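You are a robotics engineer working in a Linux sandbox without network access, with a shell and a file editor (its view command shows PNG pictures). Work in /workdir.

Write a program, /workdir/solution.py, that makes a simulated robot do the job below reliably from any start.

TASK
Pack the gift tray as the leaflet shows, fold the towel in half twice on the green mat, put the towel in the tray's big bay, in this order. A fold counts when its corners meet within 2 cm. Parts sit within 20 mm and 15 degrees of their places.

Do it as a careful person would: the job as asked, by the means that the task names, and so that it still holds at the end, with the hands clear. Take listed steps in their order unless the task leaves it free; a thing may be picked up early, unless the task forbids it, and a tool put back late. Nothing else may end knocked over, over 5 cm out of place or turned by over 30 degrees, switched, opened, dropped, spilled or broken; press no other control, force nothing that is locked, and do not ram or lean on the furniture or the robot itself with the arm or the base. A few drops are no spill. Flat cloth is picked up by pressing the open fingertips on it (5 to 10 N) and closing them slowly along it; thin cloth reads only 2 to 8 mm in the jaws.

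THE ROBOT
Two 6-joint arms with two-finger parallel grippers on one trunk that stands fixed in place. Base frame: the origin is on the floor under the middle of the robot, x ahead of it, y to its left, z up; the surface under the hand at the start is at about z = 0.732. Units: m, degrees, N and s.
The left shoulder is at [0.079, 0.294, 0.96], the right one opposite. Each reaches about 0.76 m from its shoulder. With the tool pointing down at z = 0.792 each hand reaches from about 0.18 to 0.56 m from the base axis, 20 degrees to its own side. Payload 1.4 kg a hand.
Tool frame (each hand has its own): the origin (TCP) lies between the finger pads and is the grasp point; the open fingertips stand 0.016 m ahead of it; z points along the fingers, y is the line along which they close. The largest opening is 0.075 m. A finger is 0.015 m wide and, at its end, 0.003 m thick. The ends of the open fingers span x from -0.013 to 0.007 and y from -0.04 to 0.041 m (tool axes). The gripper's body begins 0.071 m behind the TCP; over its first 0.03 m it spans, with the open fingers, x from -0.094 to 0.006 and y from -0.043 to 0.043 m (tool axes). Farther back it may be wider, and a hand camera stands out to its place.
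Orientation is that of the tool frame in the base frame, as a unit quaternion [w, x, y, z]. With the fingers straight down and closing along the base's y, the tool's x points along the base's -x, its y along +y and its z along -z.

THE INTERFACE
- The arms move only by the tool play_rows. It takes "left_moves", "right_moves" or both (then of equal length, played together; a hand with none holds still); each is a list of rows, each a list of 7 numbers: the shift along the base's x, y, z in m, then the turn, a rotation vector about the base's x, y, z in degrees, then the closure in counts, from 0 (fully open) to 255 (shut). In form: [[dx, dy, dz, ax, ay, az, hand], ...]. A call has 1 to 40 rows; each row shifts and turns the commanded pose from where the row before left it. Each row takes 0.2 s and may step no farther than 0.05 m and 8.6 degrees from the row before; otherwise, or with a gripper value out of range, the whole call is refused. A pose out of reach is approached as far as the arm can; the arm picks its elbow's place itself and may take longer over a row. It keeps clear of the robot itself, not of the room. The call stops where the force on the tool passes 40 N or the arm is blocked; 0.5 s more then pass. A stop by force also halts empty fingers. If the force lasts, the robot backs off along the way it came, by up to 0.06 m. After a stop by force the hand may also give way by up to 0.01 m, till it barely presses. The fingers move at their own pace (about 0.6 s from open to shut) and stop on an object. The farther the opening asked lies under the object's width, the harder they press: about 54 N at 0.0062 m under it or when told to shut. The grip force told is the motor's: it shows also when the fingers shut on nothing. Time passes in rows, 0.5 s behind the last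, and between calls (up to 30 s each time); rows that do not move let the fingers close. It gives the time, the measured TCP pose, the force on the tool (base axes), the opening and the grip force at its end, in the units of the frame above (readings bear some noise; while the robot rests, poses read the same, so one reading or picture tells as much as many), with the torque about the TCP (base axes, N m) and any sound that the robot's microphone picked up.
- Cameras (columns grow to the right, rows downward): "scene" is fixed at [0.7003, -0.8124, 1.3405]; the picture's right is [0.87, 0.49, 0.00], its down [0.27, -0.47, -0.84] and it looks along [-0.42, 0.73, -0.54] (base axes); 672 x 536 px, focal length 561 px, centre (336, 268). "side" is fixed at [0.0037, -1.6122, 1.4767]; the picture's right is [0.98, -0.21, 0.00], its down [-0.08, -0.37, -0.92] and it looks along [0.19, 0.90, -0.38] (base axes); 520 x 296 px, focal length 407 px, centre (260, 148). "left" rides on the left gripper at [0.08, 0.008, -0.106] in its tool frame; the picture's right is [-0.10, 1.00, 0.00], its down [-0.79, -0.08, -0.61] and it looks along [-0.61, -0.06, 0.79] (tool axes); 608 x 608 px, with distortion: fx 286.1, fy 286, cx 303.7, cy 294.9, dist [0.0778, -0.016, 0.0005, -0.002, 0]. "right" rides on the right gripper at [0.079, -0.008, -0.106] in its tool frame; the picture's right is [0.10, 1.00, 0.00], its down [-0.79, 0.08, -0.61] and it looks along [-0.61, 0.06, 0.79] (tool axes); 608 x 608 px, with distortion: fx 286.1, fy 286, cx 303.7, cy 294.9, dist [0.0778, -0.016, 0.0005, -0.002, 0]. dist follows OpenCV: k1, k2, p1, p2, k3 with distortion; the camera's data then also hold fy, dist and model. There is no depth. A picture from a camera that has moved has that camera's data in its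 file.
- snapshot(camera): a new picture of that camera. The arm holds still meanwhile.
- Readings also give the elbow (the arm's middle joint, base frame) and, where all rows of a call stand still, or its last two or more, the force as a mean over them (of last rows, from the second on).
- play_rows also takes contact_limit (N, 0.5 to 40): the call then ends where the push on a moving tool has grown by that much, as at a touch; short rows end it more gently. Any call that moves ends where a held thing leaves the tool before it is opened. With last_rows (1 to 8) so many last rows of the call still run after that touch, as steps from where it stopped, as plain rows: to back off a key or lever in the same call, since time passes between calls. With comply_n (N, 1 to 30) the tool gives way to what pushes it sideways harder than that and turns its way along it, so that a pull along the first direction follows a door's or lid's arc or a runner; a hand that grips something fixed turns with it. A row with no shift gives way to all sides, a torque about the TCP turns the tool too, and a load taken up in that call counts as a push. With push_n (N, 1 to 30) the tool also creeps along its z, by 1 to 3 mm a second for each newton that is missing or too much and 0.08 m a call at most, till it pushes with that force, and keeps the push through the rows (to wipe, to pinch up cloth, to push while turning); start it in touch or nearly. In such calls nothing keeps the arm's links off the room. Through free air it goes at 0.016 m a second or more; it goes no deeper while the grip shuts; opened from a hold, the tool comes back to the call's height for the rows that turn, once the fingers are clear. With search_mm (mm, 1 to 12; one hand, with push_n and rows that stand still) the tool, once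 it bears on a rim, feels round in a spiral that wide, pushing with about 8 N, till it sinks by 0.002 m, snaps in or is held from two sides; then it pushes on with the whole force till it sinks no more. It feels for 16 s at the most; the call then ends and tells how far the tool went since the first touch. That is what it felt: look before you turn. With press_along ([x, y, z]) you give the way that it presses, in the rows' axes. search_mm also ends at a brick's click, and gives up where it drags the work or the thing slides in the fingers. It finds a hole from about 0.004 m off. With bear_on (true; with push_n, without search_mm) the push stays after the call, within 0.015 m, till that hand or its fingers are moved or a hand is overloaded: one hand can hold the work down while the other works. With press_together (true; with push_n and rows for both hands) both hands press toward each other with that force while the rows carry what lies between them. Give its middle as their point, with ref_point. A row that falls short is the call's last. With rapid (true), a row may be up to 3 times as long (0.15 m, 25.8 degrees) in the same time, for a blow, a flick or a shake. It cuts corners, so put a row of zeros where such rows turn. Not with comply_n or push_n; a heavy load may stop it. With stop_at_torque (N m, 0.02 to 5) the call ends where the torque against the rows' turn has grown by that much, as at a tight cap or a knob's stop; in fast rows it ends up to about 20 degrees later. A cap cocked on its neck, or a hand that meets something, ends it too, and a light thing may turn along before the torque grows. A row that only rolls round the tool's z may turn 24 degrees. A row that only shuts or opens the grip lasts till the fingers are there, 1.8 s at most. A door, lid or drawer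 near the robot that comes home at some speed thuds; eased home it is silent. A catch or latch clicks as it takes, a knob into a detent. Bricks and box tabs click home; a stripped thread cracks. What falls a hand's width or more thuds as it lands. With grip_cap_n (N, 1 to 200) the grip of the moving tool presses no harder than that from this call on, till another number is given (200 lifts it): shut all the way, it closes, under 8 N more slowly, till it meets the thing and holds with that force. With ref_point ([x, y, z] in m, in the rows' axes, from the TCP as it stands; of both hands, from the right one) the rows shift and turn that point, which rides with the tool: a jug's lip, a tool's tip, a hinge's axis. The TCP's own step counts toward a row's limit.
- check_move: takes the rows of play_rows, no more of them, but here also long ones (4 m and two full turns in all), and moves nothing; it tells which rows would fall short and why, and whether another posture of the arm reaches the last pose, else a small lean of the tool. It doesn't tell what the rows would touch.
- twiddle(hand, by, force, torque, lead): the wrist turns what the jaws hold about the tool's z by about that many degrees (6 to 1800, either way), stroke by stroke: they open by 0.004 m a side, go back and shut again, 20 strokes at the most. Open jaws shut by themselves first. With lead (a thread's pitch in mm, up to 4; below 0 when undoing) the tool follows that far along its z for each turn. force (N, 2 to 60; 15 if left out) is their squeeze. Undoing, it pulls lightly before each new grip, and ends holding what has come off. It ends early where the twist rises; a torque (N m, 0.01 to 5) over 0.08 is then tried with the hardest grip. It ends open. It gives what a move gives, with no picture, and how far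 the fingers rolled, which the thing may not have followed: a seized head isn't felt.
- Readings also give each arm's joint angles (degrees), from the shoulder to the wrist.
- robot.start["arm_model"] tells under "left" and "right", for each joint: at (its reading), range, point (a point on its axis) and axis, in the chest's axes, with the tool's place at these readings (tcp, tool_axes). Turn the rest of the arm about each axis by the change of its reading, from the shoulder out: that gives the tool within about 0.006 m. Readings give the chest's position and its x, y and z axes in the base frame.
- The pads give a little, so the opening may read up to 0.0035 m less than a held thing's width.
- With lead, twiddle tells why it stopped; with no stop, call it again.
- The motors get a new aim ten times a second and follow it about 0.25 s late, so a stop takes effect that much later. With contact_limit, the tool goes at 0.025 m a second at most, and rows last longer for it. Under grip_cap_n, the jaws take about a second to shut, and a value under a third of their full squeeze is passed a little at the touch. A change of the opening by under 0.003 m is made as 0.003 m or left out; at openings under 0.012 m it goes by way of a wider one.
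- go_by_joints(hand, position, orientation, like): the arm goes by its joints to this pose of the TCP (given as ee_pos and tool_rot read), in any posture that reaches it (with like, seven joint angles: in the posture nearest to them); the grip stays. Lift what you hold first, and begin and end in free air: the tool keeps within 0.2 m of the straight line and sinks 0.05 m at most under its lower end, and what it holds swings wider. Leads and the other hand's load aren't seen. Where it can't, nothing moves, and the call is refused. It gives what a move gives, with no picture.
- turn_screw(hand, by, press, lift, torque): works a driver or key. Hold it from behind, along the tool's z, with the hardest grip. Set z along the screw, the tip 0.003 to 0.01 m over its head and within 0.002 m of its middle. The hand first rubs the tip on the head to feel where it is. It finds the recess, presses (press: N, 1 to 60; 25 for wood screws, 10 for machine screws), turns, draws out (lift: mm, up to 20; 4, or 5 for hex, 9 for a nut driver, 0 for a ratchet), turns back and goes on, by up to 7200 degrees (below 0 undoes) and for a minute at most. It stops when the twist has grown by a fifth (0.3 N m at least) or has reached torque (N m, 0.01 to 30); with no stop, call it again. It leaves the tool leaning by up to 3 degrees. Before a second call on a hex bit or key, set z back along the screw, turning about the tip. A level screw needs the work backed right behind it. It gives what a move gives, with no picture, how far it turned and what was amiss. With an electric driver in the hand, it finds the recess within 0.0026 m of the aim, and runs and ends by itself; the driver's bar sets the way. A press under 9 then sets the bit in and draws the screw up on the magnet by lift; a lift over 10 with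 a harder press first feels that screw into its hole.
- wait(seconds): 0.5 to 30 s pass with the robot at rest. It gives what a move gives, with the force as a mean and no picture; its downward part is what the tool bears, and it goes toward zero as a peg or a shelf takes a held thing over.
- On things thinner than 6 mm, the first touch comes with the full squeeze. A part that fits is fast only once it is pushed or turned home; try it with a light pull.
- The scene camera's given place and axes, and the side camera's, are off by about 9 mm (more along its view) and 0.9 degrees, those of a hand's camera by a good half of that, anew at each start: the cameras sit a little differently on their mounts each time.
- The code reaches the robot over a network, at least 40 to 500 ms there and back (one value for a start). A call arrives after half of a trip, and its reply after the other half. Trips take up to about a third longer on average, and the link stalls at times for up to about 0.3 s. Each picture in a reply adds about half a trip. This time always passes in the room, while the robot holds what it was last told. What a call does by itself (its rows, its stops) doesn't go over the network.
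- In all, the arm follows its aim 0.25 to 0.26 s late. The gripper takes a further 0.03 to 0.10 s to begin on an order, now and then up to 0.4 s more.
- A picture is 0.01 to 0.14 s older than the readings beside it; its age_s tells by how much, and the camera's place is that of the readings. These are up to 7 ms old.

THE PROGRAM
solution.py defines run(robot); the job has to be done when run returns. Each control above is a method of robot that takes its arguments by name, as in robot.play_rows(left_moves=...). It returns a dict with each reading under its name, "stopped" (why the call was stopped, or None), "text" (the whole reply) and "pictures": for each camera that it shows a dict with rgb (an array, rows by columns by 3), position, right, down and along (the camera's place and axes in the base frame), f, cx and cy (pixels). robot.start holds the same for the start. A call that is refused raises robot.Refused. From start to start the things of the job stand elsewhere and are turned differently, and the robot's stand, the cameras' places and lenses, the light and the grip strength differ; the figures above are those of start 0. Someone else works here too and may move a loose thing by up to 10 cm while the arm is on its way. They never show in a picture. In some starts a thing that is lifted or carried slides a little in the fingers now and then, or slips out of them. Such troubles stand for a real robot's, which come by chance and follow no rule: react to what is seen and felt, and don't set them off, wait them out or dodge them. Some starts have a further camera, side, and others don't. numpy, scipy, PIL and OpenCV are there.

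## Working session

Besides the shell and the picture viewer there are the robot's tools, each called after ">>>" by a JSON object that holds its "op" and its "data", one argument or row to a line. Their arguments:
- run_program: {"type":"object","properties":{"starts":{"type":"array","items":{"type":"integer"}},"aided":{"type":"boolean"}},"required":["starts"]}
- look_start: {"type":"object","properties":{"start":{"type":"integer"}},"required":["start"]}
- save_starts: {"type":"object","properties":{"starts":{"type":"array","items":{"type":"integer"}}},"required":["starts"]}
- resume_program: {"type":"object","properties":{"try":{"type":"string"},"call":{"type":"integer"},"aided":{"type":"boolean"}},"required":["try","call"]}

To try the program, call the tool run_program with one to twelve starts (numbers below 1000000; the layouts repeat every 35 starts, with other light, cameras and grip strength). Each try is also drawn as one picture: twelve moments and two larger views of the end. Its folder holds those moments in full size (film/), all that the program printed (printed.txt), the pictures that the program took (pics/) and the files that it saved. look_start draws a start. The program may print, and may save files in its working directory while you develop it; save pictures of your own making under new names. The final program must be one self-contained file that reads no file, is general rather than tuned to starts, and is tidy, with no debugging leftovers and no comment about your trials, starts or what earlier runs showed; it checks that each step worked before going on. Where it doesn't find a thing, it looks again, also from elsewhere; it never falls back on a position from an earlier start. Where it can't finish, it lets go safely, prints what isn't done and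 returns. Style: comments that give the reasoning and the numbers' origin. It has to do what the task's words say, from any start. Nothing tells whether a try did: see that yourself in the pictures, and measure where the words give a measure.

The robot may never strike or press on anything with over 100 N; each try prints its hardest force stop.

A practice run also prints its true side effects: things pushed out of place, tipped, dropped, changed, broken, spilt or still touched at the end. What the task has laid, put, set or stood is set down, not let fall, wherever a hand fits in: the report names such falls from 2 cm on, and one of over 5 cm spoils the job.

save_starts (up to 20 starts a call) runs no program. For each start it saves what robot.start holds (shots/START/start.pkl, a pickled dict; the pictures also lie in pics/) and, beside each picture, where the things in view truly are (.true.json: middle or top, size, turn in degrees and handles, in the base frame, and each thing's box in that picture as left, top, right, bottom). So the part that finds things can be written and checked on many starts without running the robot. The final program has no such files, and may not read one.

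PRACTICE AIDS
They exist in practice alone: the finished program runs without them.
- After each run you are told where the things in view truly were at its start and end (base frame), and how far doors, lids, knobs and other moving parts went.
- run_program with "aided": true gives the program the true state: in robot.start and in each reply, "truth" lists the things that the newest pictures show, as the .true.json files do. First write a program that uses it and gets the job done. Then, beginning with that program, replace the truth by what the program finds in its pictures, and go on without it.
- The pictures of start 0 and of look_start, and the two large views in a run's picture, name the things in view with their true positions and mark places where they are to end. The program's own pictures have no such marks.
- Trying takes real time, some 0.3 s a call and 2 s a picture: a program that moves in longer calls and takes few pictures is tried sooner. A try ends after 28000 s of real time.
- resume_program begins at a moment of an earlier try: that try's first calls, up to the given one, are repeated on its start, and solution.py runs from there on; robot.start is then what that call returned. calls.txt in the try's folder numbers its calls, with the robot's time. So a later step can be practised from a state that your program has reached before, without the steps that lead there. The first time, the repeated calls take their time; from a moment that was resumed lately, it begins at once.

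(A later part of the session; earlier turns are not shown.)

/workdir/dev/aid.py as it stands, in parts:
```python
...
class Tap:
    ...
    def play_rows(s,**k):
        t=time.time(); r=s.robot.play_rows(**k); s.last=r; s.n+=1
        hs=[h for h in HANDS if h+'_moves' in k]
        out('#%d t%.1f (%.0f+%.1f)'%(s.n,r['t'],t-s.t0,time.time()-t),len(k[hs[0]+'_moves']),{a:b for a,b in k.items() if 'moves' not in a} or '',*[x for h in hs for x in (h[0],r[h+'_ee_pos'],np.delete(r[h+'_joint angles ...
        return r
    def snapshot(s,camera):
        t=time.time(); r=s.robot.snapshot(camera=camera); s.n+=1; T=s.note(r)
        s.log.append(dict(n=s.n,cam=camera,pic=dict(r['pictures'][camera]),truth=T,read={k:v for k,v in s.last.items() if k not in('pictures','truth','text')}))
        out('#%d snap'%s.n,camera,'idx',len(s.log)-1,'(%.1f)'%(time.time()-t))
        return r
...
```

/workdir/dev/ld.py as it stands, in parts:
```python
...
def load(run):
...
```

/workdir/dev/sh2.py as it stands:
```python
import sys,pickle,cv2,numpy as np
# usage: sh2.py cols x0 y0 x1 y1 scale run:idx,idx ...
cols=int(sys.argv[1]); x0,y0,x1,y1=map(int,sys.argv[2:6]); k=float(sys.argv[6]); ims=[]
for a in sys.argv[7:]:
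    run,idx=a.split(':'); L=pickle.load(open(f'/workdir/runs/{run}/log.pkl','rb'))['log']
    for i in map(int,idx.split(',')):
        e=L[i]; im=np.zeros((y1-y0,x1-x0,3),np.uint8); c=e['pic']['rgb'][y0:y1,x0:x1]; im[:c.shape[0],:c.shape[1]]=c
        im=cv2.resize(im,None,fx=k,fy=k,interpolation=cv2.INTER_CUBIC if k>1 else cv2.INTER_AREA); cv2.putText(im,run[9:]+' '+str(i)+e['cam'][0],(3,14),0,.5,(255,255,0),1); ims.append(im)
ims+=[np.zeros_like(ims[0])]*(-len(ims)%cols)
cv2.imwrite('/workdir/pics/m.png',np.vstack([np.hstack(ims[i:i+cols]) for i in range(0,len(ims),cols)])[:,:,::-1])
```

```bash
cd /workdir; ls runs | tail -8; grep -E "PLAN|RECHECK|INHAND|TROUBLE" runs/018_start18/out.txt | cut -c1-260 | head -70
```

```text
017_start0
017_start12
017_start18
017_start21
018_start0
018_start10
018_start18
018_start24
PLAN left slide left c6.1 tilt18 pin [-26.   0.  14.] hd180 w61 o75 goal [ 0.387 -0.012  0.736] 80 0.4s
RECHECK left slide [ -2.9 -30.3   0. ] -3.0 {'centre': [0.399, 0.376, 0.761], 'size': [0.075, 0.189, 0.062], 'yaw': 83.0, 'tilt': 0, 'foot_top_z': [0.73, 0.792]}
PLAN left slide left c6.2 tilt18 pin [-26.   0.  14.] hd180 w61 o75 goal [ 0.387 -0.012  0.736] 80 0.4s
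RECHECK left slide [-0.  0.  0.] 0.0 {'centre': [0.399, 0.376, 0.761], 'size': [0.075, 0.189, 0.062], 'yaw': 83.0, 'tilt': 0, 'foot_top_z': [0.73, 0.792]}
RECHECK left slide [0.1 0.  0. ] 0.0 {'centre': [0.399, 0.376, 0.761], 'size': [0.075, 0.189, 0.062], 'yaw': 83.0, 'tilt': 0, 'foot_top_z': [0.73, 0.792]}
PLAN left slide left c6.2 tilt18 pin [-26.   0.  14.] hd180 w61 o75 goal [ 0.387 -0.012  0.736] 80 0.4s
RECHECK left slide [0.  0.1 0. ] 1.0 {'centre': [0.399, 0.376, 0.761], 'size': [0.075, 0.189, 0.062], 'yaw': 84.0, 'tilt': 0, 'foot_top_z': [0.73, 0.792]}
RECHECK left slide [0. 0. 0.] 0.0 {'centre': [0.399, 0.376, 0.761], 'size': [0.075, 0.189, 0.062], 'yaw': 84.0, 'tilt': 0, 'foot_top_z': [0.73, 0.792]}
PLAN left slide left c6.1 tilt18 pin [-26.   0.  14.] hd180 w61 o75 goal [ 0.387 -0.012  0.736] 80 0.4s
RECHECK left slide [-0.2  2.1  0. ] 1.0 {'centre': [0.399, 0.374, 0.761], 'size': [0.075, 0.189, 0.062], 'yaw': 85.0, 'tilt': 0, 'foot_top_z': [0.73, 0.792]}
RECHECK left slide [0.1 0.  0. ] 0.0 {'centre': [0.399, 0.374, 0.761], 'size': [0.075, 0.189, 0.062], 'yaw': 85.0, 'tilt': 0, 'foot_top_z': [0.73, 0.792]}
PLAN left slide left c6.1 tilt18 pin [-26.   0.  14.] hd180 w61 o75 goal [ 0.387 -0.012  0.736] 81 0.4s
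RECHECK left slide [0.8 2.1 0. ] 0.0 {'centre': [0.398, 0.372, 0.761], 'size': [0.075, 0.189, 0.062], 'yaw': 85.0, 'tilt': 0, 'foot_top_z': [0.73, 0.792]}
RECHECK left slide [-0. -0.  0.] 0.0 {'centre': [0.398, 0.372, 0.761], 'size': [0.075, 0.189, 0.062], 'yaw': 85.0, 'tilt': 0, 'foot_top_z': [0.73, 0.792]}
PLAN left slide left c6.1 tilt18 pin [-26.   0.  14.] hd180 w61 o75 goal [ 0.387 -0.012  0.736] 81 0.4s
RECHECK left slide [0.8 2.1 0. ] 0.0 {'centre': [0.397, 0.37, 0.761], 'size': [0.075, 0.189, 0.062], 'yaw': 85.0, 'tilt': 0, 'foot_top_z': [0.73, 0.792]}
RECHECK left slide [-0.1 -0.   0. ] -0.0 {'centre': [0.397, 0.37, 0.761], 'size': [0.075, 0.189, 0.062], 'yaw': 85.0, 'tilt': 0, 'foot_top_z': [0.73, 0.792]}
TROUBLE the left slide did not get to its place
PLAN right slide left c6.4 tilt21 pin [-26.   0.  14.] hd0 w62 o75 goal [ 0.447 -0.062  0.736] 1 0.8s
RECHECK right slide [ 0.2 -0.3  0. ] 0.0 {'centre': [0.356, 0.216, 0.761], 'size': [0.075, 0.189, 0.062], 'yaw': -96.0, 'tilt': 0, 'foot_top_z': [0.73, 0.792]}
RECHECK right slide [ 0.4 -0.   0. ] -0.0 {'centre': [0.356, 0.216, 0.761], 'size': [0.075, 0.189, 0.062], 'yaw': -96.0, 'tilt': 0, 'foot_top_z': [0.73, 0.792]}
PLAN right slide left c6.4 tilt21 pin [-26.   0.  14.] hd0 w62 o75 goal [ 0.448 -0.062  0.736] 0 0.5s
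RECHECK right slide [2.1 0.2 0. ] 1.0 {'centre': [0.358, 0.216, 0.761], 'size': [0.075, 0.189, 0.062], 'yaw': -95.0, 'tilt': 0, 'foot_top_z': [0.73, 0.792]}
RECHECK right slide [-0.  0.  0.] 0.0 {'centre': [0.358, 0.216, 0.761], 'size': [0.075, 0.189, 0.062], 'yaw': -95.0, 'tilt': 0, 'foot_top_z': [0.73, 0.792]}
PLAN right slide left c6.4 tilt21 pin [-26.   0.  14.] hd0 w62 o75 goal [ 0.448 -0.062  0.736] 0 0.6s
RECHECK right slide [ 1.3 -0.9  0. ] -1.0 {'centre': [0.359, 0.215, 0.761], 'size': [0.075, 0.189, 0.062], 'yaw': -96.0, 'tilt': 0, 'foot_top_z': [0.73, 0.792]}
RECHECK right slide [ 0.1 -0.   0. ] -0.0 {'centre': [0.359, 0.215, 0.761], 'size': [0.075, 0.189, 0.062], 'yaw': -96.0, 'tilt': 0, 'foot_top_z': [0.73, 0.792]}
PLAN right slide left c6.4 tilt21 pin [-26.   0.  14.] hd0 w62 o75 goal [ 0.448 -0.062  0.736] 0 0.5s
RECHECK right slide [ 1.1 -0.9  0. ] 0.0 {'centre': [0.36, 0.214, 0.761], 'size': [0.075, 0.189, 0.062], 'yaw': -96.0, 'tilt': 0, 'foot_top_z': [0.73, 0.792]}
RECHECK right slide [-0.1  0.   0. ] 0.0 {'centre': [0.36, 0.214, 0.761], 'size': [0.075, 0.189, 0.062], 'yaw': -96.0, 'tilt': 0, 'foot_top_z': [0.73, 0.792]}
PLAN right slide left c6.4 tilt21 pin [-26.   0.  14.] hd0 w62 o75 goal [ 0.448 -0.062  0.736] 0 0.5s
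RECHECK right slide [1.  0.1 0. ] -1.0 {'centre': [0.361, 0.214, 0.761], 'size': [0.075, 0.189, 0.062], 'yaw': -97.0, 'tilt': 0, 'foot_top_z': [0.73, 0.792]}
RECHECK right slide [0.8 0.1 0. ] -0.0 {'centre': [0.361, 0.214, 0.761], 'size': [0.075, 0.189, 0.062], 'yaw': -97.0, 'tilt': 0, 'foot_top_z': [0.73, 0.792]}
PLAN right slide left c6.4 tilt21 pin [-26.   0.  14.] hd0 w62 o75 goal [ 0.449 -0.062  0.736] 0 0.5s
RECHECK right slide [2.  0.2 0. ] -1.0 {'centre': [0.363, 0.214, 0.761], 'size': [0.075, 0.189, 0.062], 'yaw': -98.0, 'tilt': 0, 'foot_top_z': [0.73, 0.792]}
RECHECK right slide [-0.1  0.   0. ] 0.0 {'centre': [0.363, 0.214, 0.761], 'size': [0.075, 0.189, 0.062], 'yaw': -98.0, 'tilt': 0, 'foot_top_z': [0.73, 0.792]}
TROUBLE the right slide did not get to its place
PLAN soap left c5.5 tilt21 pin [ 0.  0. 14.] hd0 w42 o62 goal [ 0.449 -0.062  0.736] -40 1.2s
RECHECK soap [ 1.9 -0.6  0. ] -0.1 {'centre': [0.546, 0.339, 0.743], 'size': [0.06, 0.042, 0.026], 'yaw': -1.0, 'tilt': 0, 'foot_top_z': [0.73, 0.756]}
RECHECK soap [-0.  0.  0.] -0.0 {'centre': [0.546, 0.339, 0.743], 'size': [0.06, 0.042, 0.026], 'yaw': -1.0, 'tilt': 0, 'foot_top_z': [0.73, 0.756]}
INHAND soap [-0.4 -1.4  0.5] 0.0 w 0.0413 {'centre': [0.54, 0.336, 0.759], 'size': [0.06, 0.042, 0.026], 'yaw': -1.0, 'tilt': 1, 'foot_top_z': [0.745, 0.773]}
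INHAND soap [-1.3  0.1  1.1] -0.8 w 0.0413 {'centre': [0.446, -0.061, 0.8], 'size': [0.06, 0.042, 0.026], 'yaw': -41.0, 'tilt': 0, 'foot_top_z': [0.787, 0.813]}
INHAND soap [-0.  -1.6  1.8] -0.1 w 0.0413 {'centre': [0.445, -0.065, 0.751], 'size': [0.06, 0.042, 0.026], 'yaw': -40.0, 'tilt': 0, 'foot_top_z': [0.738, 0.764]}
RECHECK soap [-0.1 -1.5  0.8] -0.1 {'centre': [0.445, -0.065, 0.75], 'size': [0.06, 0.042, 0.026], 'yaw': -40.0, 'tilt': 0, 'foot_top_z': [0.737, 0.763]}
PLAN soap right c3.4 tilt21 pin [-0. -7. 20.] hd90 w60 o75 goal [ 0.555 -0.53   0.735] -90 0.8s
RECHECK soap [ 0.1 -0.   0. ] -0.0 {'centre': [0.445, -0.065, 0.75], 'size': [0.06, 0.042, 0.026], 'yaw': -40.0, 'tilt': 0, 'foot_top_z': [0.737, 0.763]}
RECHECK soap [ 0. -0.  0.] -0.0 {'centre': [0.445, -0.065, 0.75], 'size': [0.06, 0.042, 0.026], 'yaw': -40.0, 'tilt': 0, 'foot_top_z': [0.737, 0.763]}
INHAND soap [-1.2 -0.4 -1. ] 0.0 w 0.0592 {'centre': [0.438, -0.066, 0.764], 'size': [0.06, 0.042, 0.026], 'yaw': -40.0, 'tilt': 2, 'foot_top_z': [0.75, 0.778]}
INHAND soap [-1.8 -2.6  0.6] -0.2 w 0.0592 {'centre': [0.55, -0.529, 0.801], 'size': [0.06, 0.042, 0.026], 'yaw': -90.0, 'tilt': 1, 'foot_top_z': [0.788, 0.814]}
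INHAND soap [-1.9 -1.3  0. ] -0.0 w 0.0592 {'centre': [0.546, -0.533, 0.749], 'size': [0.06, 0.042, 0.026], 'yaw': -90.0, 'tilt': 0, 'foot_top_z': [0.735, 0.762]}
RECHECK soap [-0.8 -1.7  0.2] -0.1 {'centre': [0.546, -0.533, 0.748], 'size': [0.06, 0.042, 0.026], 'yaw': -90.0, 'tilt': 0, 'foot_top_z': [0.735, 0.761]}
PLAN brush left c6.6 tilt24 pin [ 0.  0. 11.] hd180 w34 o54 goal [ 0.449 -0.062  0.736] 140 0.4s
RECHECK brush [-1.1  1.8  0. ] -0.1 {'centre': [0.614, 0.243, 0.743], 'size': [0.06, 0.034, 0.026], 'yaw': -143.0, 'tilt': 0, 'foot_top_z': [0.73, 0.756]}
RECHECK brush [-0.  0.  0.] 0.0 {'centre': [0.614, 0.243, 0.743], 'size': [0.06, 0.034, 0.026], 'yaw': -143.0, 'tilt': 0, 'foot_top_z': [0.73, 0.756]}
INHAND brush [-0.5  3.5  3.5] -0.0 w 0.033 {'centre': [0.612, 0.242, 0.76], 'size': [0.06, 0.034, 0.026], 'yaw': -143.0, 'tilt': 1, 'foot_top_z': [0.746, 0.773]}
INHAND brush [-2.9 -0.8  4.5] 0.2 w 0.033 {'centre': [0.449, -0.063, 0.782], 'size': [0.06, 0.034, 0.026], 'yaw': 141.0, 'tilt': 1, 'foot_top_z': [0.769, 0.795]}
INHAND brush [-3.2  0.2  4.1] 0.0 w 0.033 {'centre': [0.447, -0.067, 0.753], 'size': [0.06, 0.034, 0.026], 'yaw': 140.0, 'tilt': 0, 'foot_top_z': [0.74, 0.766]}
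RECHECK brush [-3.8  1.7  1.1] -0.0 {'centre': [0.447, -0.068, 0.75], 'size': [0.06, 0.034, 0.026], 'yaw': 140.0, 'tilt': 0, 'foot_top_z': [0.737, 0.763]}
PLAN brush right c1.9 tilt26 pin [-0.  0. 11.] hd-90 w60 o75 goal [ 0.555 -0.602  0.735] 90 0.3s
RECHECK brush [-0.  0.  0.] -0.0 {'centre': [0.447, -0.068, 0.75], 'size': [0.06, 0.034, 0.026], 'yaw': 140.0, 'tilt': 0, 'foot_top_z': [0.737, 0.763]}
RECHECK brush [ 0. -0.  0.] 0.0 {'centre': [0.447, -0.068, 0.75], 'size': [0.06, 0.034, 0.026], 'yaw': 140.0, 'tilt': 0, 'foot_top_z': [0.737, 0.763]}
INHAND brush [ 2.6 -1.2  0.6] 0.1 w 0.059 {'centre': [0.444, -0.069, 0.769], 'size': [0.06, 0.034, 0.026], 'yaw': 140.0, 'tilt': 1, 'foot_top_z': [0.755, 0.782]}
INHAND brush [1.6 0.3 1.2] 0.2 w 0.059 {'centre': [0.549, -0.602, 0.802], 'size': [0.06, 0.034, 0.026], 'yaw': 90.0, 'tilt': 0, 'foot_top_z': [0.788, 0.815]}
INHAND brush [1.4 0.6 0.5] 0.1 w 0.059 {'centre': [0.548, -0.604, 0.748], 'size': [0.06, 0.034, 0.026], 'yaw': 90.0, 'tilt': 0, 'foot_top_z': [0.735, 0.762]}
RECHECK brush [ 1.3  0.9 -0.6] 0.2 {'centre': [0.546, -0.597, 0.748], 'size': [0.06, 0.034, 0.026], 'yaw': 90.0, 'tilt': 0, 'foot_top_z': [0.735, 0.761]}
PLAN bottle left c6.0 tilt21 pin [-0.  0. 45.] hd165 w31 o51 goal [ 0.449 -0.062  0.736] 150 1.4s
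RECHECK bottle [-1.8  1.   0. ] -0.1 {'centre': [0.521, 0.237, 0.766], 'size': [0.032, 0.032, 0.073], 'yaw': -169.0, 'tilt': 0, 'foot_top_z': [0.73, 0.803]}
RECHECK bottle [-0. -0.  0.] 0.0 {'centre': [0.521, 0.237, 0.766], 'size': [0.032, 0.032, 0.073], 'yaw': -169.0, 'tilt': 0, 'foot_top_z': [0.73, 0.803]}
INHAND bottle [-0.1  1.9  0.3] -0.0 w 0.0305 {'centre': [0.517, 0.235, 0.785], 'size': [0.032, 0.032, 0.073], 'yaw': -170.0, 'tilt': 1, 'foot_top_z': [0.748, 0.822]}
INHAND bottle [ 0.  -0.7  0.6] 0.3 w 0.0305 {'centre': [0.449, -0.062, 0.805], 'size': [0.032, 0.032, 0.073], 'yaw': 150.0, 'tilt': 1, 'foot_top_z': [0.768, 0.842]}
```

```bash
cd /workdir; sed -n 36,70p runs/018_start18/out.txt | cut -c1-250
```

```text
#35 t68.5 (81+4.7) 7  l [0.4155, 0.344, 0.8378] [ -8  19 116  26  85 -13] F [6.7, 0.3, -1.0] w 0.075 0.1  
#36 snap left idx 15 (2.0)
RECHECK left slide [ -2.9 -30.3   0. ] -3.0 {'centre': [0.399, 0.376, 0.761], 'size': [0.075, 0.189, 0.062], 'yaw': 83.0, 'tilt': 0, 'foot_top_z': [0.73, 0.792]}
#37 t70.4 (87+1.3) 2  l [0.4159, 0.344, 0.8375] [ -8  19 116  26  85 -13] F [0.3, -0.6, 0.1] w 0.075 0.1  
#38 t72.9 (89+2.1) 8  l [0.4173, 0.3451, 0.8944] [ -8  14 108  39  85 -13] F [-0.4, -1.4, -1.8] w 0.075 0.1  
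PLAN left slide left c6.2 tilt18 pin [-26.   0.  14.] hd180 w61 o75 goal [ 0.387 -0.012  0.736] 80 0.4s
#39 t75.0 (91+2.0) 4  l [0.4236, 0.3739, 0.845] [-12  20 112  29  82 -20] F [-0.5, 0.0, 0.8] w 0.075 0.1  
#40 snap left idx 16 (2.0)
RECHECK left slide [-0.  0.  0.] 0.0 {'centre': [0.399, 0.376, 0.761], 'size': [0.075, 0.189, 0.062], 'yaw': 83.0, 'tilt': 0, 'foot_top_z': [0.73, 0.792]}
#41 t77.9 (95+2.5) 7  l [0.422, 0.3737, 0.7837] [-13  28 117  17  82 -21] F [-4.7, -0.7, 2.4] w 0.075 0.1  
#42 t79.3 (98+1.2) 3  l [0.4227, 0.3738, 0.7849] [-13  28 117  17  82 -21] F [-0.7, 0.0, 0.9] w 0.075 0.2  
#43 t80.8 (99+1.5) 3  l [0.4241, 0.3738, 0.7847] [-13  28 116  17  82 -20] F [-0.7, -0.8, 1.2] w 0.075 0.1  
#44 snap left idx 17 (2.2)
RECHECK left slide [0.1 0.  0. ] 0.0 {'centre': [0.399, 0.376, 0.761], 'size': [0.075, 0.189, 0.062], 'yaw': 83.0, 'tilt': 0, 'foot_top_z': [0.73, 0.792]}
#45 t83.2 (103+1.9) 5  l [0.4243, 0.3734, 0.7571] [-12  33 118  11  82 -20] F [0.0, 0.9, 0.7] w 0.075 0.0  
#46 t84.8 (105+1.3) 3  l [0.4211, 0.3734, 0.7551] [-13  33 118  12  82 -20] F [-1.6, -0.9, 0.8] w 0.075 0.1  
#47 t86.3 (106+1.2) 3  l [0.4222, 0.3733, 0.7553] [-12  33 118  12  82 -20] F [-0.4, -0.2, 0.4] w 0.075 0.1  
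#48 t88.0 (107+2.2) 3  l [0.4226, 0.3739, 0.7556] [-13  33 118  12  82 -20] F [-1.1, -0.6, 0.2] w 0.059 0.5 stopped in row 3 (left hand): the held thing left the tool; the commanded pose is now the measured one 
#49 t90.1 (109+3.3) 2  l [0.4228, 0.3743, 0.7559] [-12  33 118  12  83 -20] F [0.7, 0.7, 0.8] w 0.033 44.6  
#50 t91.6 (113+1.9) 2  l [0.4229, 0.3741, 0.7558] [-12  33 118  12  83 -20] F [-0.5, -0.1, -0.5] w 0.0745 0.1  
#51 t94.1 (114+2.8) 8  l [0.4219, 0.3735, 0.813] [-12  25 114  24  83 -20] F [4.5, 0.8, -2.5] w 0.0745 0.0  
PLAN left slide left c6.2 tilt18 pin [-26.   0.  14.] hd180 w61 o75 goal [ 0.387 -0.012  0.736] 80 0.4s
#52 t96.0 (118+1.7) 3  l [0.4231, 0.3732, 0.8375] [-12  22 112  29  83 -20] F [-0.2, -0.2, -0.9] w 0.0745 0.0  
#53 snap left idx 18 (1.7)
RECHECK left slide [0.  0.1 0. ] 1.0 {'centre': [0.399, 0.376, 0.761], 'size': [0.075, 0.189, 0.062], 'yaw': 84.0, 'tilt': 0, 'foot_top_z': [0.73, 0.792]}
#54 t99.0 (121+2.1) 7  l [0.4255, 0.3742, 0.792] [-13  27 117  17  82 -20] F [0.8, 0.5, 1.2] w 0.0745 0.0  
#55 t100.5 (123+2.2) 3  l [0.4208, 0.373, 0.7839] [-13  28 117  17  82 -19] F [-2.4, -0.9, -0.3] w 0.0745 0.1  
#56 t102.0 (125+1.6) 3  l [0.4217, 0.3733, 0.7844] [-13  28 117  17  82 -19] F [0.3, 0.1, -0.5] w 0.0745 0.0  
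#57 snap left idx 19 (1.8)
RECHECK left slide [0. 0. 0.] 0.0 {'centre': [0.399, 0.376, 0.761], 'size': [0.075, 0.189, 0.062], 'yaw': 84.0, 'tilt': 0, 'foot_top_z': [0.73, 0.792]}
#58 t104.6 (129+2.2) 5  l [0.426, 0.3743, 0.7587] [-12  32 118  11  83 -19] F [0.1, -0.4, 0.5] w 0.0745 0.0  
#59 t106.1 (131+1.9) 3  l [0.4213, 0.3742, 0.7553] [-13  33 118  11  83 -19] F [-0.6, 0.9, 0.8] w 0.0745 0.1  
#60 t107.9 (133+1.9) 3  l [0.4207, 0.3742, 0.7547] [-13  33 119  10  83 -19] F [-1.0, -0.4, 0.2] w 0.0575 1.1  
#61 t110.3 (135+3.7) 2  l [0.4207, 0.3735, 0.7546] [-12  33 119  10  83 -19] F [2.9, 0.6, 2.8] w 0.033 48.0  
#62 t112.0 (138+3.3) 2  l [0.4206, 0.3744, 0.7544] [-13  33 119  10  83 -20] F [1.2, -0.6, 0.5] w 0.075 0.1  
```

```bash
cd /workdir; python3 dev/sh2.py 3 0 0 608 608 0.8 018_start18:16,17,18,27,28,29; grep -hE " w 0\.0[0-5][0-9]* [1-9]" runs/018_start{0,10,18,24}/out.txt | grep -v INHAND | awk '{for(i=1;i<=NF;i++) if($i=="w") print $(i+1),$(i+2)}' | head -70 | tr '\n' ';'
```

```text
0.0325 51.7;0.0329 52.6;0.0329 51.2;0.0325 50.9;0.0329 49.2;0.0325 52.0;0.0332 50.7;0.0335 52.9;0.0332 51.6;0.0332 52.0;0.0332 50.4;0.0335 52.6;0.0598 10.6;0.0592 52.0;0.0592 52.1;0.0592 52.0;0.0418 15.5;0.0415 53.3;0.0415 53.2;0.0415 53.3;0.0415 53.2;0.0415 53.3;0.0415 53.2;0.0415 53.0;0.0415 53.8;0.0598 9.8;0.0592 51.6;0.0592 51.9;0.0592 51.2;0.0598 9.4;0.0592 51.3;0.0592 50.3;0.0592 51.0;0.0592 51.1;0.0592 50.9;0.0592 50.7;0.0592 51.0;0.0592 51.4;0.0592 51.0;0.0595 7.8;0.0589 51.0;0.0589 51.6;0.0589 51.3;0.0589 51.5;0.0589 51.5;0.0589 51.2;0.0589 51.1;0.0589 51.2;0.0589 51.4;0.0589 51.5;0.0335 8.8;0.0329 52.8;0.0329 53.0;0.0329 52.6;0.0329 53.2;0.0329 52.7;0.0329 52.2;0.0329 52.3;0.0329 52.2;0.0329 52.4;0.0329 53.2;0.0329 52.7;0.0329 52.7;0.0329 53.0;0.031 11.0;0.0304 51.1;0.0304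 50.7;0.0304 51.4;0.0304 51.2;0.0304 51.4;
```

View /workdir/pics/m.png

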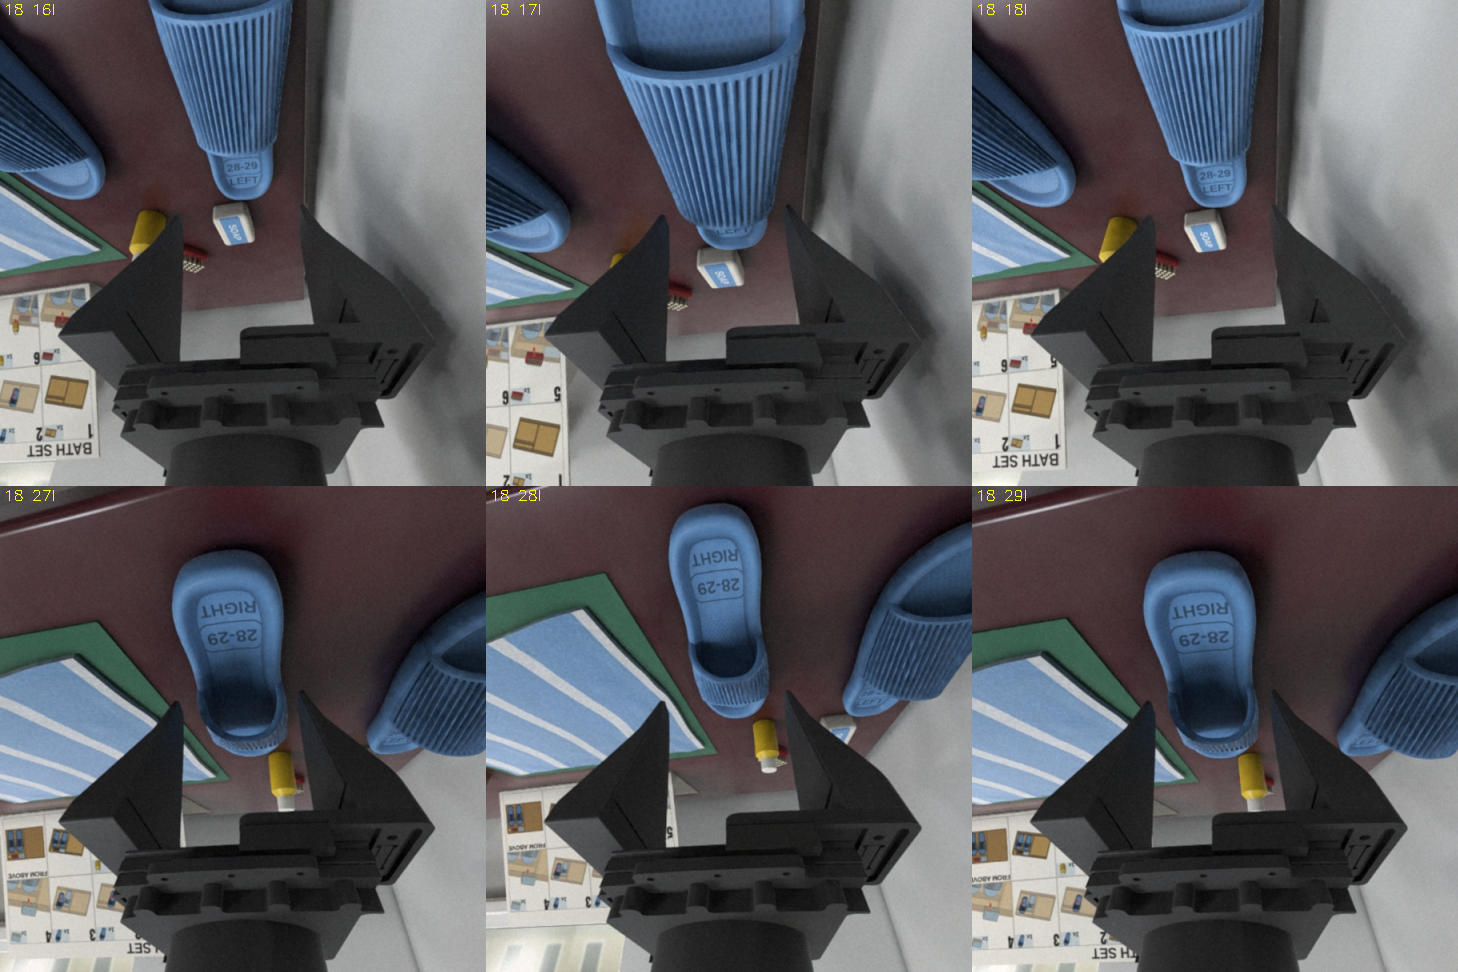

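```bash
cd /workdir; sed -n 45,50p runs/018_start18/calls.txt | cut -c1-200; cat > solution.py <<'E'
import numpy as np, cv2
def run(robot):
    for k,w in enumerate([66,62,58,54,50,46,42,38,34,30,20]):
        c=round(255*(1-w/75))
        r=robot.play_rows(left_moves=[[0,0,0,0,0,0,c]]*2)
        print(w,r['left_gripper_width'],r['left_grasp_force'],r['stopped'])
        if w in(58,46,20): robot.snapshot(camera='left')
    r=robot.play_rows(left_moves=[[0,0,0.01,0,0,0,c]]*4)
    print(r['left_gripper_width'],r['left_grasp_force'],r['stopped'])
    r=robot.snapshot(camera='left'); r=robot.snapshot(camera='scene')
    T=r['truth']; T=T['things'] if isinstance(T,dict) else T
    print([t for t in T if 'left-foot' in t['name']])
E
```

```text
45 83.2 s play_rows
46 84.8 s play_rows
47 86.3 s play_rows
48 88.0 s play_rows
49 90.1 s play_rows
50 91.6 s play_rows
```

>>> {"op": "resume_program", "data": {
  "try": "018_start18",
  "call": 47,
  "aided": true
}}

```text
start 18: the program ran to its end; ended at 107 s after 17 calls; force stops 0; side effects: bath left is still touched; picture: runs/019_start18/film.png
truly, at the start (base frame, m): blue left-foot slide middle [0.394, 0.346, 0.761], turned 86.0 degrees; blue right-foot slide middle [0.356, 0.216, 0.761], turned -96.0 degrees; soap bar middle [0.546, 0.339, 0.743], turned -1.0 degrees; nail brush middle [0.614, 0.243, 0.743], turned -143.0 degrees; bubble bath middle [0.521, 0.237, 0.766], turned -169.0 degrees; towel middle [0.445, -0.064, 0.735], its own corners [[0.32, -0.267, 0.735], [0.582, -0.251, 0.736], [0.564, 0.131, 0.735], [0.302, 0.115, 0.735]], 100% lying open; green mat top [0.445, -0.065, 0.732], turned -90.0 degrees; tray's big bay top [0.445, -0.4, 0.735], turned -90.0 degrees
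truly, at the end (base frame, m): blue left-foot slide middle [0.396, 0.373, 0.798], turned 84.0 degrees; blue right-foot slide middle [0.356, 0.216, 0.761], turned -96.0 degrees; soap bar middle [0.546, 0.339, 0.743], turned -1.0 degrees; nail brush middle [0.614, 0.243, 0.743], turned -143.0 degrees; bubble bath middle [0.521, 0.237, 0.766], turned -169.0 degrees; towel middle [0.445, -0.064, 0.735], its own corners [[0.32, -0.267, 0.735], [0.582, -0.251, 0.736], [0.564, 0.131, 0.735], [0.302, 0.115, 0.735]], 100% lying open; green mat top [0.445, -0.065, 0.732], turned -90.0 degrees; tray's big bay top [0.445, -0.4, 0.735], turned -90.0 degrees; gift tray middle [0.445, -0.49, 0.748], turned -90.0 degrees
66 0.066 0.0 None
62 0.062 0.0 None
58 0.058 0.5 stopped in row 2 (left hand): the held thing left the tool; the commanded pose is now the measured one
54 0.0535 2.0 stopped in row 2 (left hand): the held thing left the tool; the commanded pose is now the measured one
50 0.0493 3.3 stopped in row 2 (left hand): the held thing left the tool; the commanded pose is now the measured one
46 0.0462 5.0 None
42 0.0428 8.0 None
38 0.0395 13.3 None
34 0.0367 19.9 None
30 0.0348 28.8 None
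20 0.0333 43.0 None
0.0333 43.0 None
[{'name': 'blue left-foot slide', 'centre': [0.396, 0.373, 0.798], 'size': [0.075, 0.189, 0.062], 'yaw': 84.0, 'tilt': 2, 'foot_top_z': [0.765, 0.832]}]
```

```bash
cd /workdir; ls runs/019_start18/pics; python3 - <<'E'
import glob,cv2,numpy as np
f=sorted(glob.glob('/workdir/runs/019_start18/pics/*left.png'))[-4:]
ims=[cv2.imread(x)[:480] for x in f]
cv2.imwrite('/workdir/pics/m.png',np.vstack([np.hstack(ims[:2]),np.hstack(ims[2:])]))
E
```

```text
065_left.json
065_left.png
070_left.json
070_left.png
077_left.json
077_left.png
080_left.json
080_left.png
081_scene.json
081_scene.png
```

View /workdir/pics/m.png

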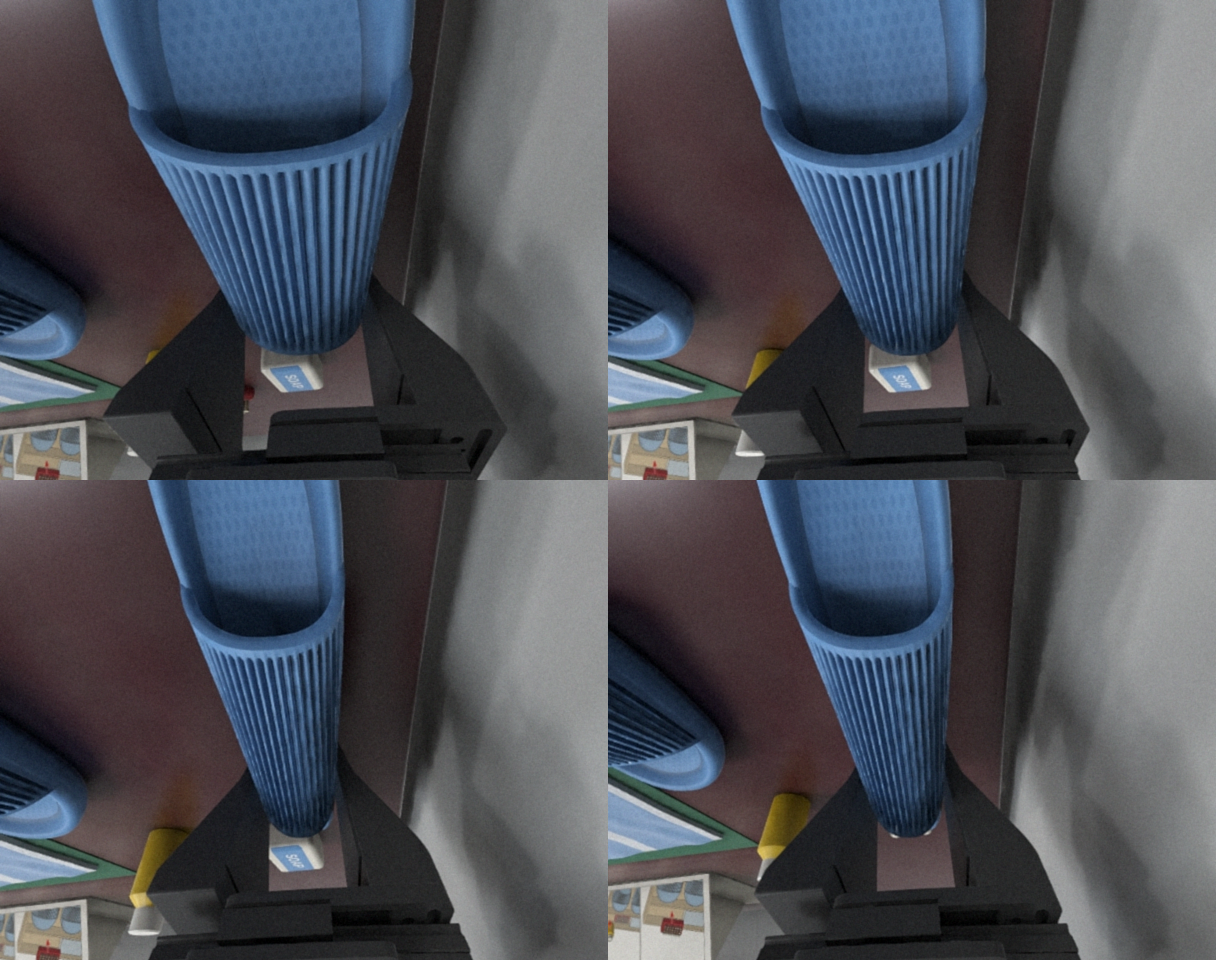

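```bash
cd /workdir
grep -nE "PLAN|TROUBLE|stopped|sound" runs/018_start0/out.txt | grep -v "held thing" | cut -c1-220; python3 - <<'E'
import pickle
d=pickle.load(open('/workdir/runs/018_start0/log.pkl','rb'))
last={}
for i,e in enumerate(d['log']):
    for t in e['truth']:
        if any(k in t['name'] for k in('tray','leaf','grey','mat')):
            v=(t.get('centre') or t.get('top'),t.get('yaw'))
            if last.get(t['name'])!=v: print(i,e['n'],t['name'],v); last[t['name']]=v
E
```

```text
35:PLAN left slide left c6.6 tilt9 pin [-26.   0.  14.] hd180 w61 o75 goal [ 0.314 -0.021  0.736] 79 1.2s
51:PLAN left slide left c6.6 tilt9 pin [-26.   0.  14.] hd180 w61 o75 goal [ 0.314 -0.02   0.736] 79 0.6s
67:PLAN left slide left c6.6 tilt9 pin [-26.   0.  14.] hd180 w61 o75 goal [ 0.314 -0.021  0.736] 79 0.4s
80:PLAN left slide left c6.6 tilt9 pin [-26.   0.  14.] hd180 w61 o75 goal [ 0.314 -0.02   0.736] 79 0.5s
95:PLAN left slide left c6.6 tilt9 pin [-26.   0.  14.] hd180 w61 o75 goal [ 0.314 -0.021  0.736] 79 0.4s
110:PLAN left slide left c6.6 tilt9 pin [-26.   0.  14.] hd180 w61 o75 goal [ 0.314 -0.021  0.736] 79 0.5s
125:TROUBLE the left slide did not get to its place
126:PLAN right slide left c9.8 tilt-3 pin [-26.   0.  14.] hd0 w63 o75 goal [ 0.343 -0.071  0.736] -1 1.7s
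139:PLAN right slide left c9.8 tilt-3 pin [-26.   0.  14.] hd0 w63 o75 goal [ 0.343 -0.071  0.736] -1 1.5s
155:PLAN right slide left c9.8 tilt-3 pin [-26.   0.  14.] hd0 w63 o75 goal [ 0.343 -0.071  0.736] -1 1.5s
168:PLAN right slide left c9.8 tilt-3 pin [-26.   0.  14.] hd0 w63 o75 goal [ 0.343 -0.071  0.736] -1 1.3s
184:PLAN right slide left c9.8 tilt-3 pin [-26.   0.  14.] hd0 w63 o75 goal [ 0.343 -0.071  0.736] -1 1.2s
199:PLAN right slide left c9.8 tilt-3 pin [-26.   0.  14.] hd0 w63 o75 goal [ 0.343 -0.071  0.736] -1 1.0s
214:TROUBLE the right slide did not get to its place
215:PLAN soap left c10.4 tilt21 pin [ 0.  0. 14.] hd-90 w60 o75 goal [ 0.343 -0.071  0.736] -1 1.9s
246:PLAN soap left c8.0 tilt18 pin [ 0.  0. 14.] hd0 w42 o62 goal [ 0.343 -0.071  0.736] -61 3.8s
277:PLAN soap right c1.4 tilt18 pin [ 0.  0. 20.] hd90 w60 o75 goal [ 0.439 -0.542  0.735] -91 0.5s
309:PLAN soap right c1.4 tilt18 pin [ 0.  0. 20.] hd90 w60 o75 goal [ 0.439 -0.542  0.735] -91 0.6s
342:PLAN brush left c5.0 tilt18 pin [ 0.  0. 11.] hd90 w60 o75 goal [ 0.343 -0.072  0.736] -141 0.9s
376:PLAN brush right c1.3 tilt18 pin [ 0.  0. 11.] hd180 w34 o54 goal [ 0.439 -0.613  0.735] 89 0.3s
410:PLAN bottle left c6.8 tilt36 pin [ 0.  0. 45.] hd-14 w31 o51 goal [ 0.343 -0.071  0.736] -31 0.5s
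444:PLAN bottle right c0.8 tilt18 pin [-0. -0. 45.] hd75 w31 o51 goal [ 0.438 -0.655  0.735] -121 0.3s
478:PLAN bottle right c1.1 tilt24 pin [ 0.  0. 45.] hd75 w31 o51 goal [ 0.438 -0.655  0.735] -121 0.2s
511:PLAN bottle right c0.9 tilt21 pin [ 0.  0. 45.] hd75 w31 o51 goal [ 0.438 -0.655  0.735] -121 0.2s
540:PLAN bottle right c1.0 tilt21 pin [ 0.  0. 45.] hd75 w31 o51 goal [ 0.438 -0.655  0.735] -121 0.2s
573:PLAN bottle right c1.0 tilt21 pin [ 0.  0. 45.] hd75 w31 o51 goal [ 0.438 -0.655  0.735] -121 0.2s
606:TROUBLE the bottle did not get to its place
0 4 green mat ([0.345, -0.065, 0.732], -90.0)
0 4 tray's big bay ([0.345, -0.4, 0.735], -90.0)
0 4 gift tray ([0.345, -0.49, 0.748], -90.0)
0 4 small grey right-foot slide ([0.405, -0.767, 0.761], 93.0)
3 10 leaflet ([0.66, -0.153, 0.863], -82.0)
62 275 tray's big bay ([0.345, -0.398, 0.735], -90.0)
62 275 gift tray ([0.345, -0.488, 0.748], -90.0)
74 329 tray's big bay ([0.344, -0.398, 0.735], -90.0)
78 346 leaflet ([0.401, -0.295, 0.785], -85.0)
84 373 leaflet ([0.335, -0.6, 0.795], 179.0)
84 373 small grey right-foot slide ([0.399, -0.789, 0.761], 87.0)
85 380 tray's big bay ([0.348, -0.388, 0.735], -90.0)
85 380 gift tray ([0.348, -0.478, 0.748], -90.0)
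85 380 leaflet ([0.272, -0.598, 0.786], 176.0)
85 380 small grey right-foot slide ([0.371, -0.839, 0.762], 80.0)
86 383 tray's big bay ([0.317, -0.372, 0.735], -89.0)
86 383 gift tray ([0.319, -0.462, 0.748], -89.0)
86 383 leaflet ([0.243, -0.582, 0.786], 177.0)
87 385 tray's big bay ([0.316, -0.373, 0.735], -90.0)
87 385 gift tray ([0.316, -0.463, 0.748], -90.0)
87 385 leaflet ([0.239, -0.582, 0.786], 177.0)
90 399 leaflet ([0.243, -0.587, 0.786], 171.0)
91 406 tray's big bay ([0.315, -0.372, 0.735], -89.0)
91 406 leaflet ([0.239, -0.587, 0.786], 170.0)
91 406 gift tray ([0.316, -0.462, 0.748], -89.0)
92 409 tray's big bay ([0.314, -0.372, 0.735], -89.0)
92 409 gift tray ([0.315, -0.462, 0.748], -89.0)
92 409 leaflet ([0.215, -0.582, 0.786], 175.0)
93 411 leaflet ([0.22, -0.584, 0.786], 170.0)
98 431 leaflet ([0.218, -0.584, 0.786], 170.0)
104 457 tray's big bay ([0.313, -0.371, 0.735], -90.0)
104 457 gift tray ([0.314, -0.461, 0.748], -90.0)
104 457 leaflet ([0.216, -0.583, 0.786], 170.0)
110 483 gift tray ([0.313, -0.461, 0.748], -90.0)
```

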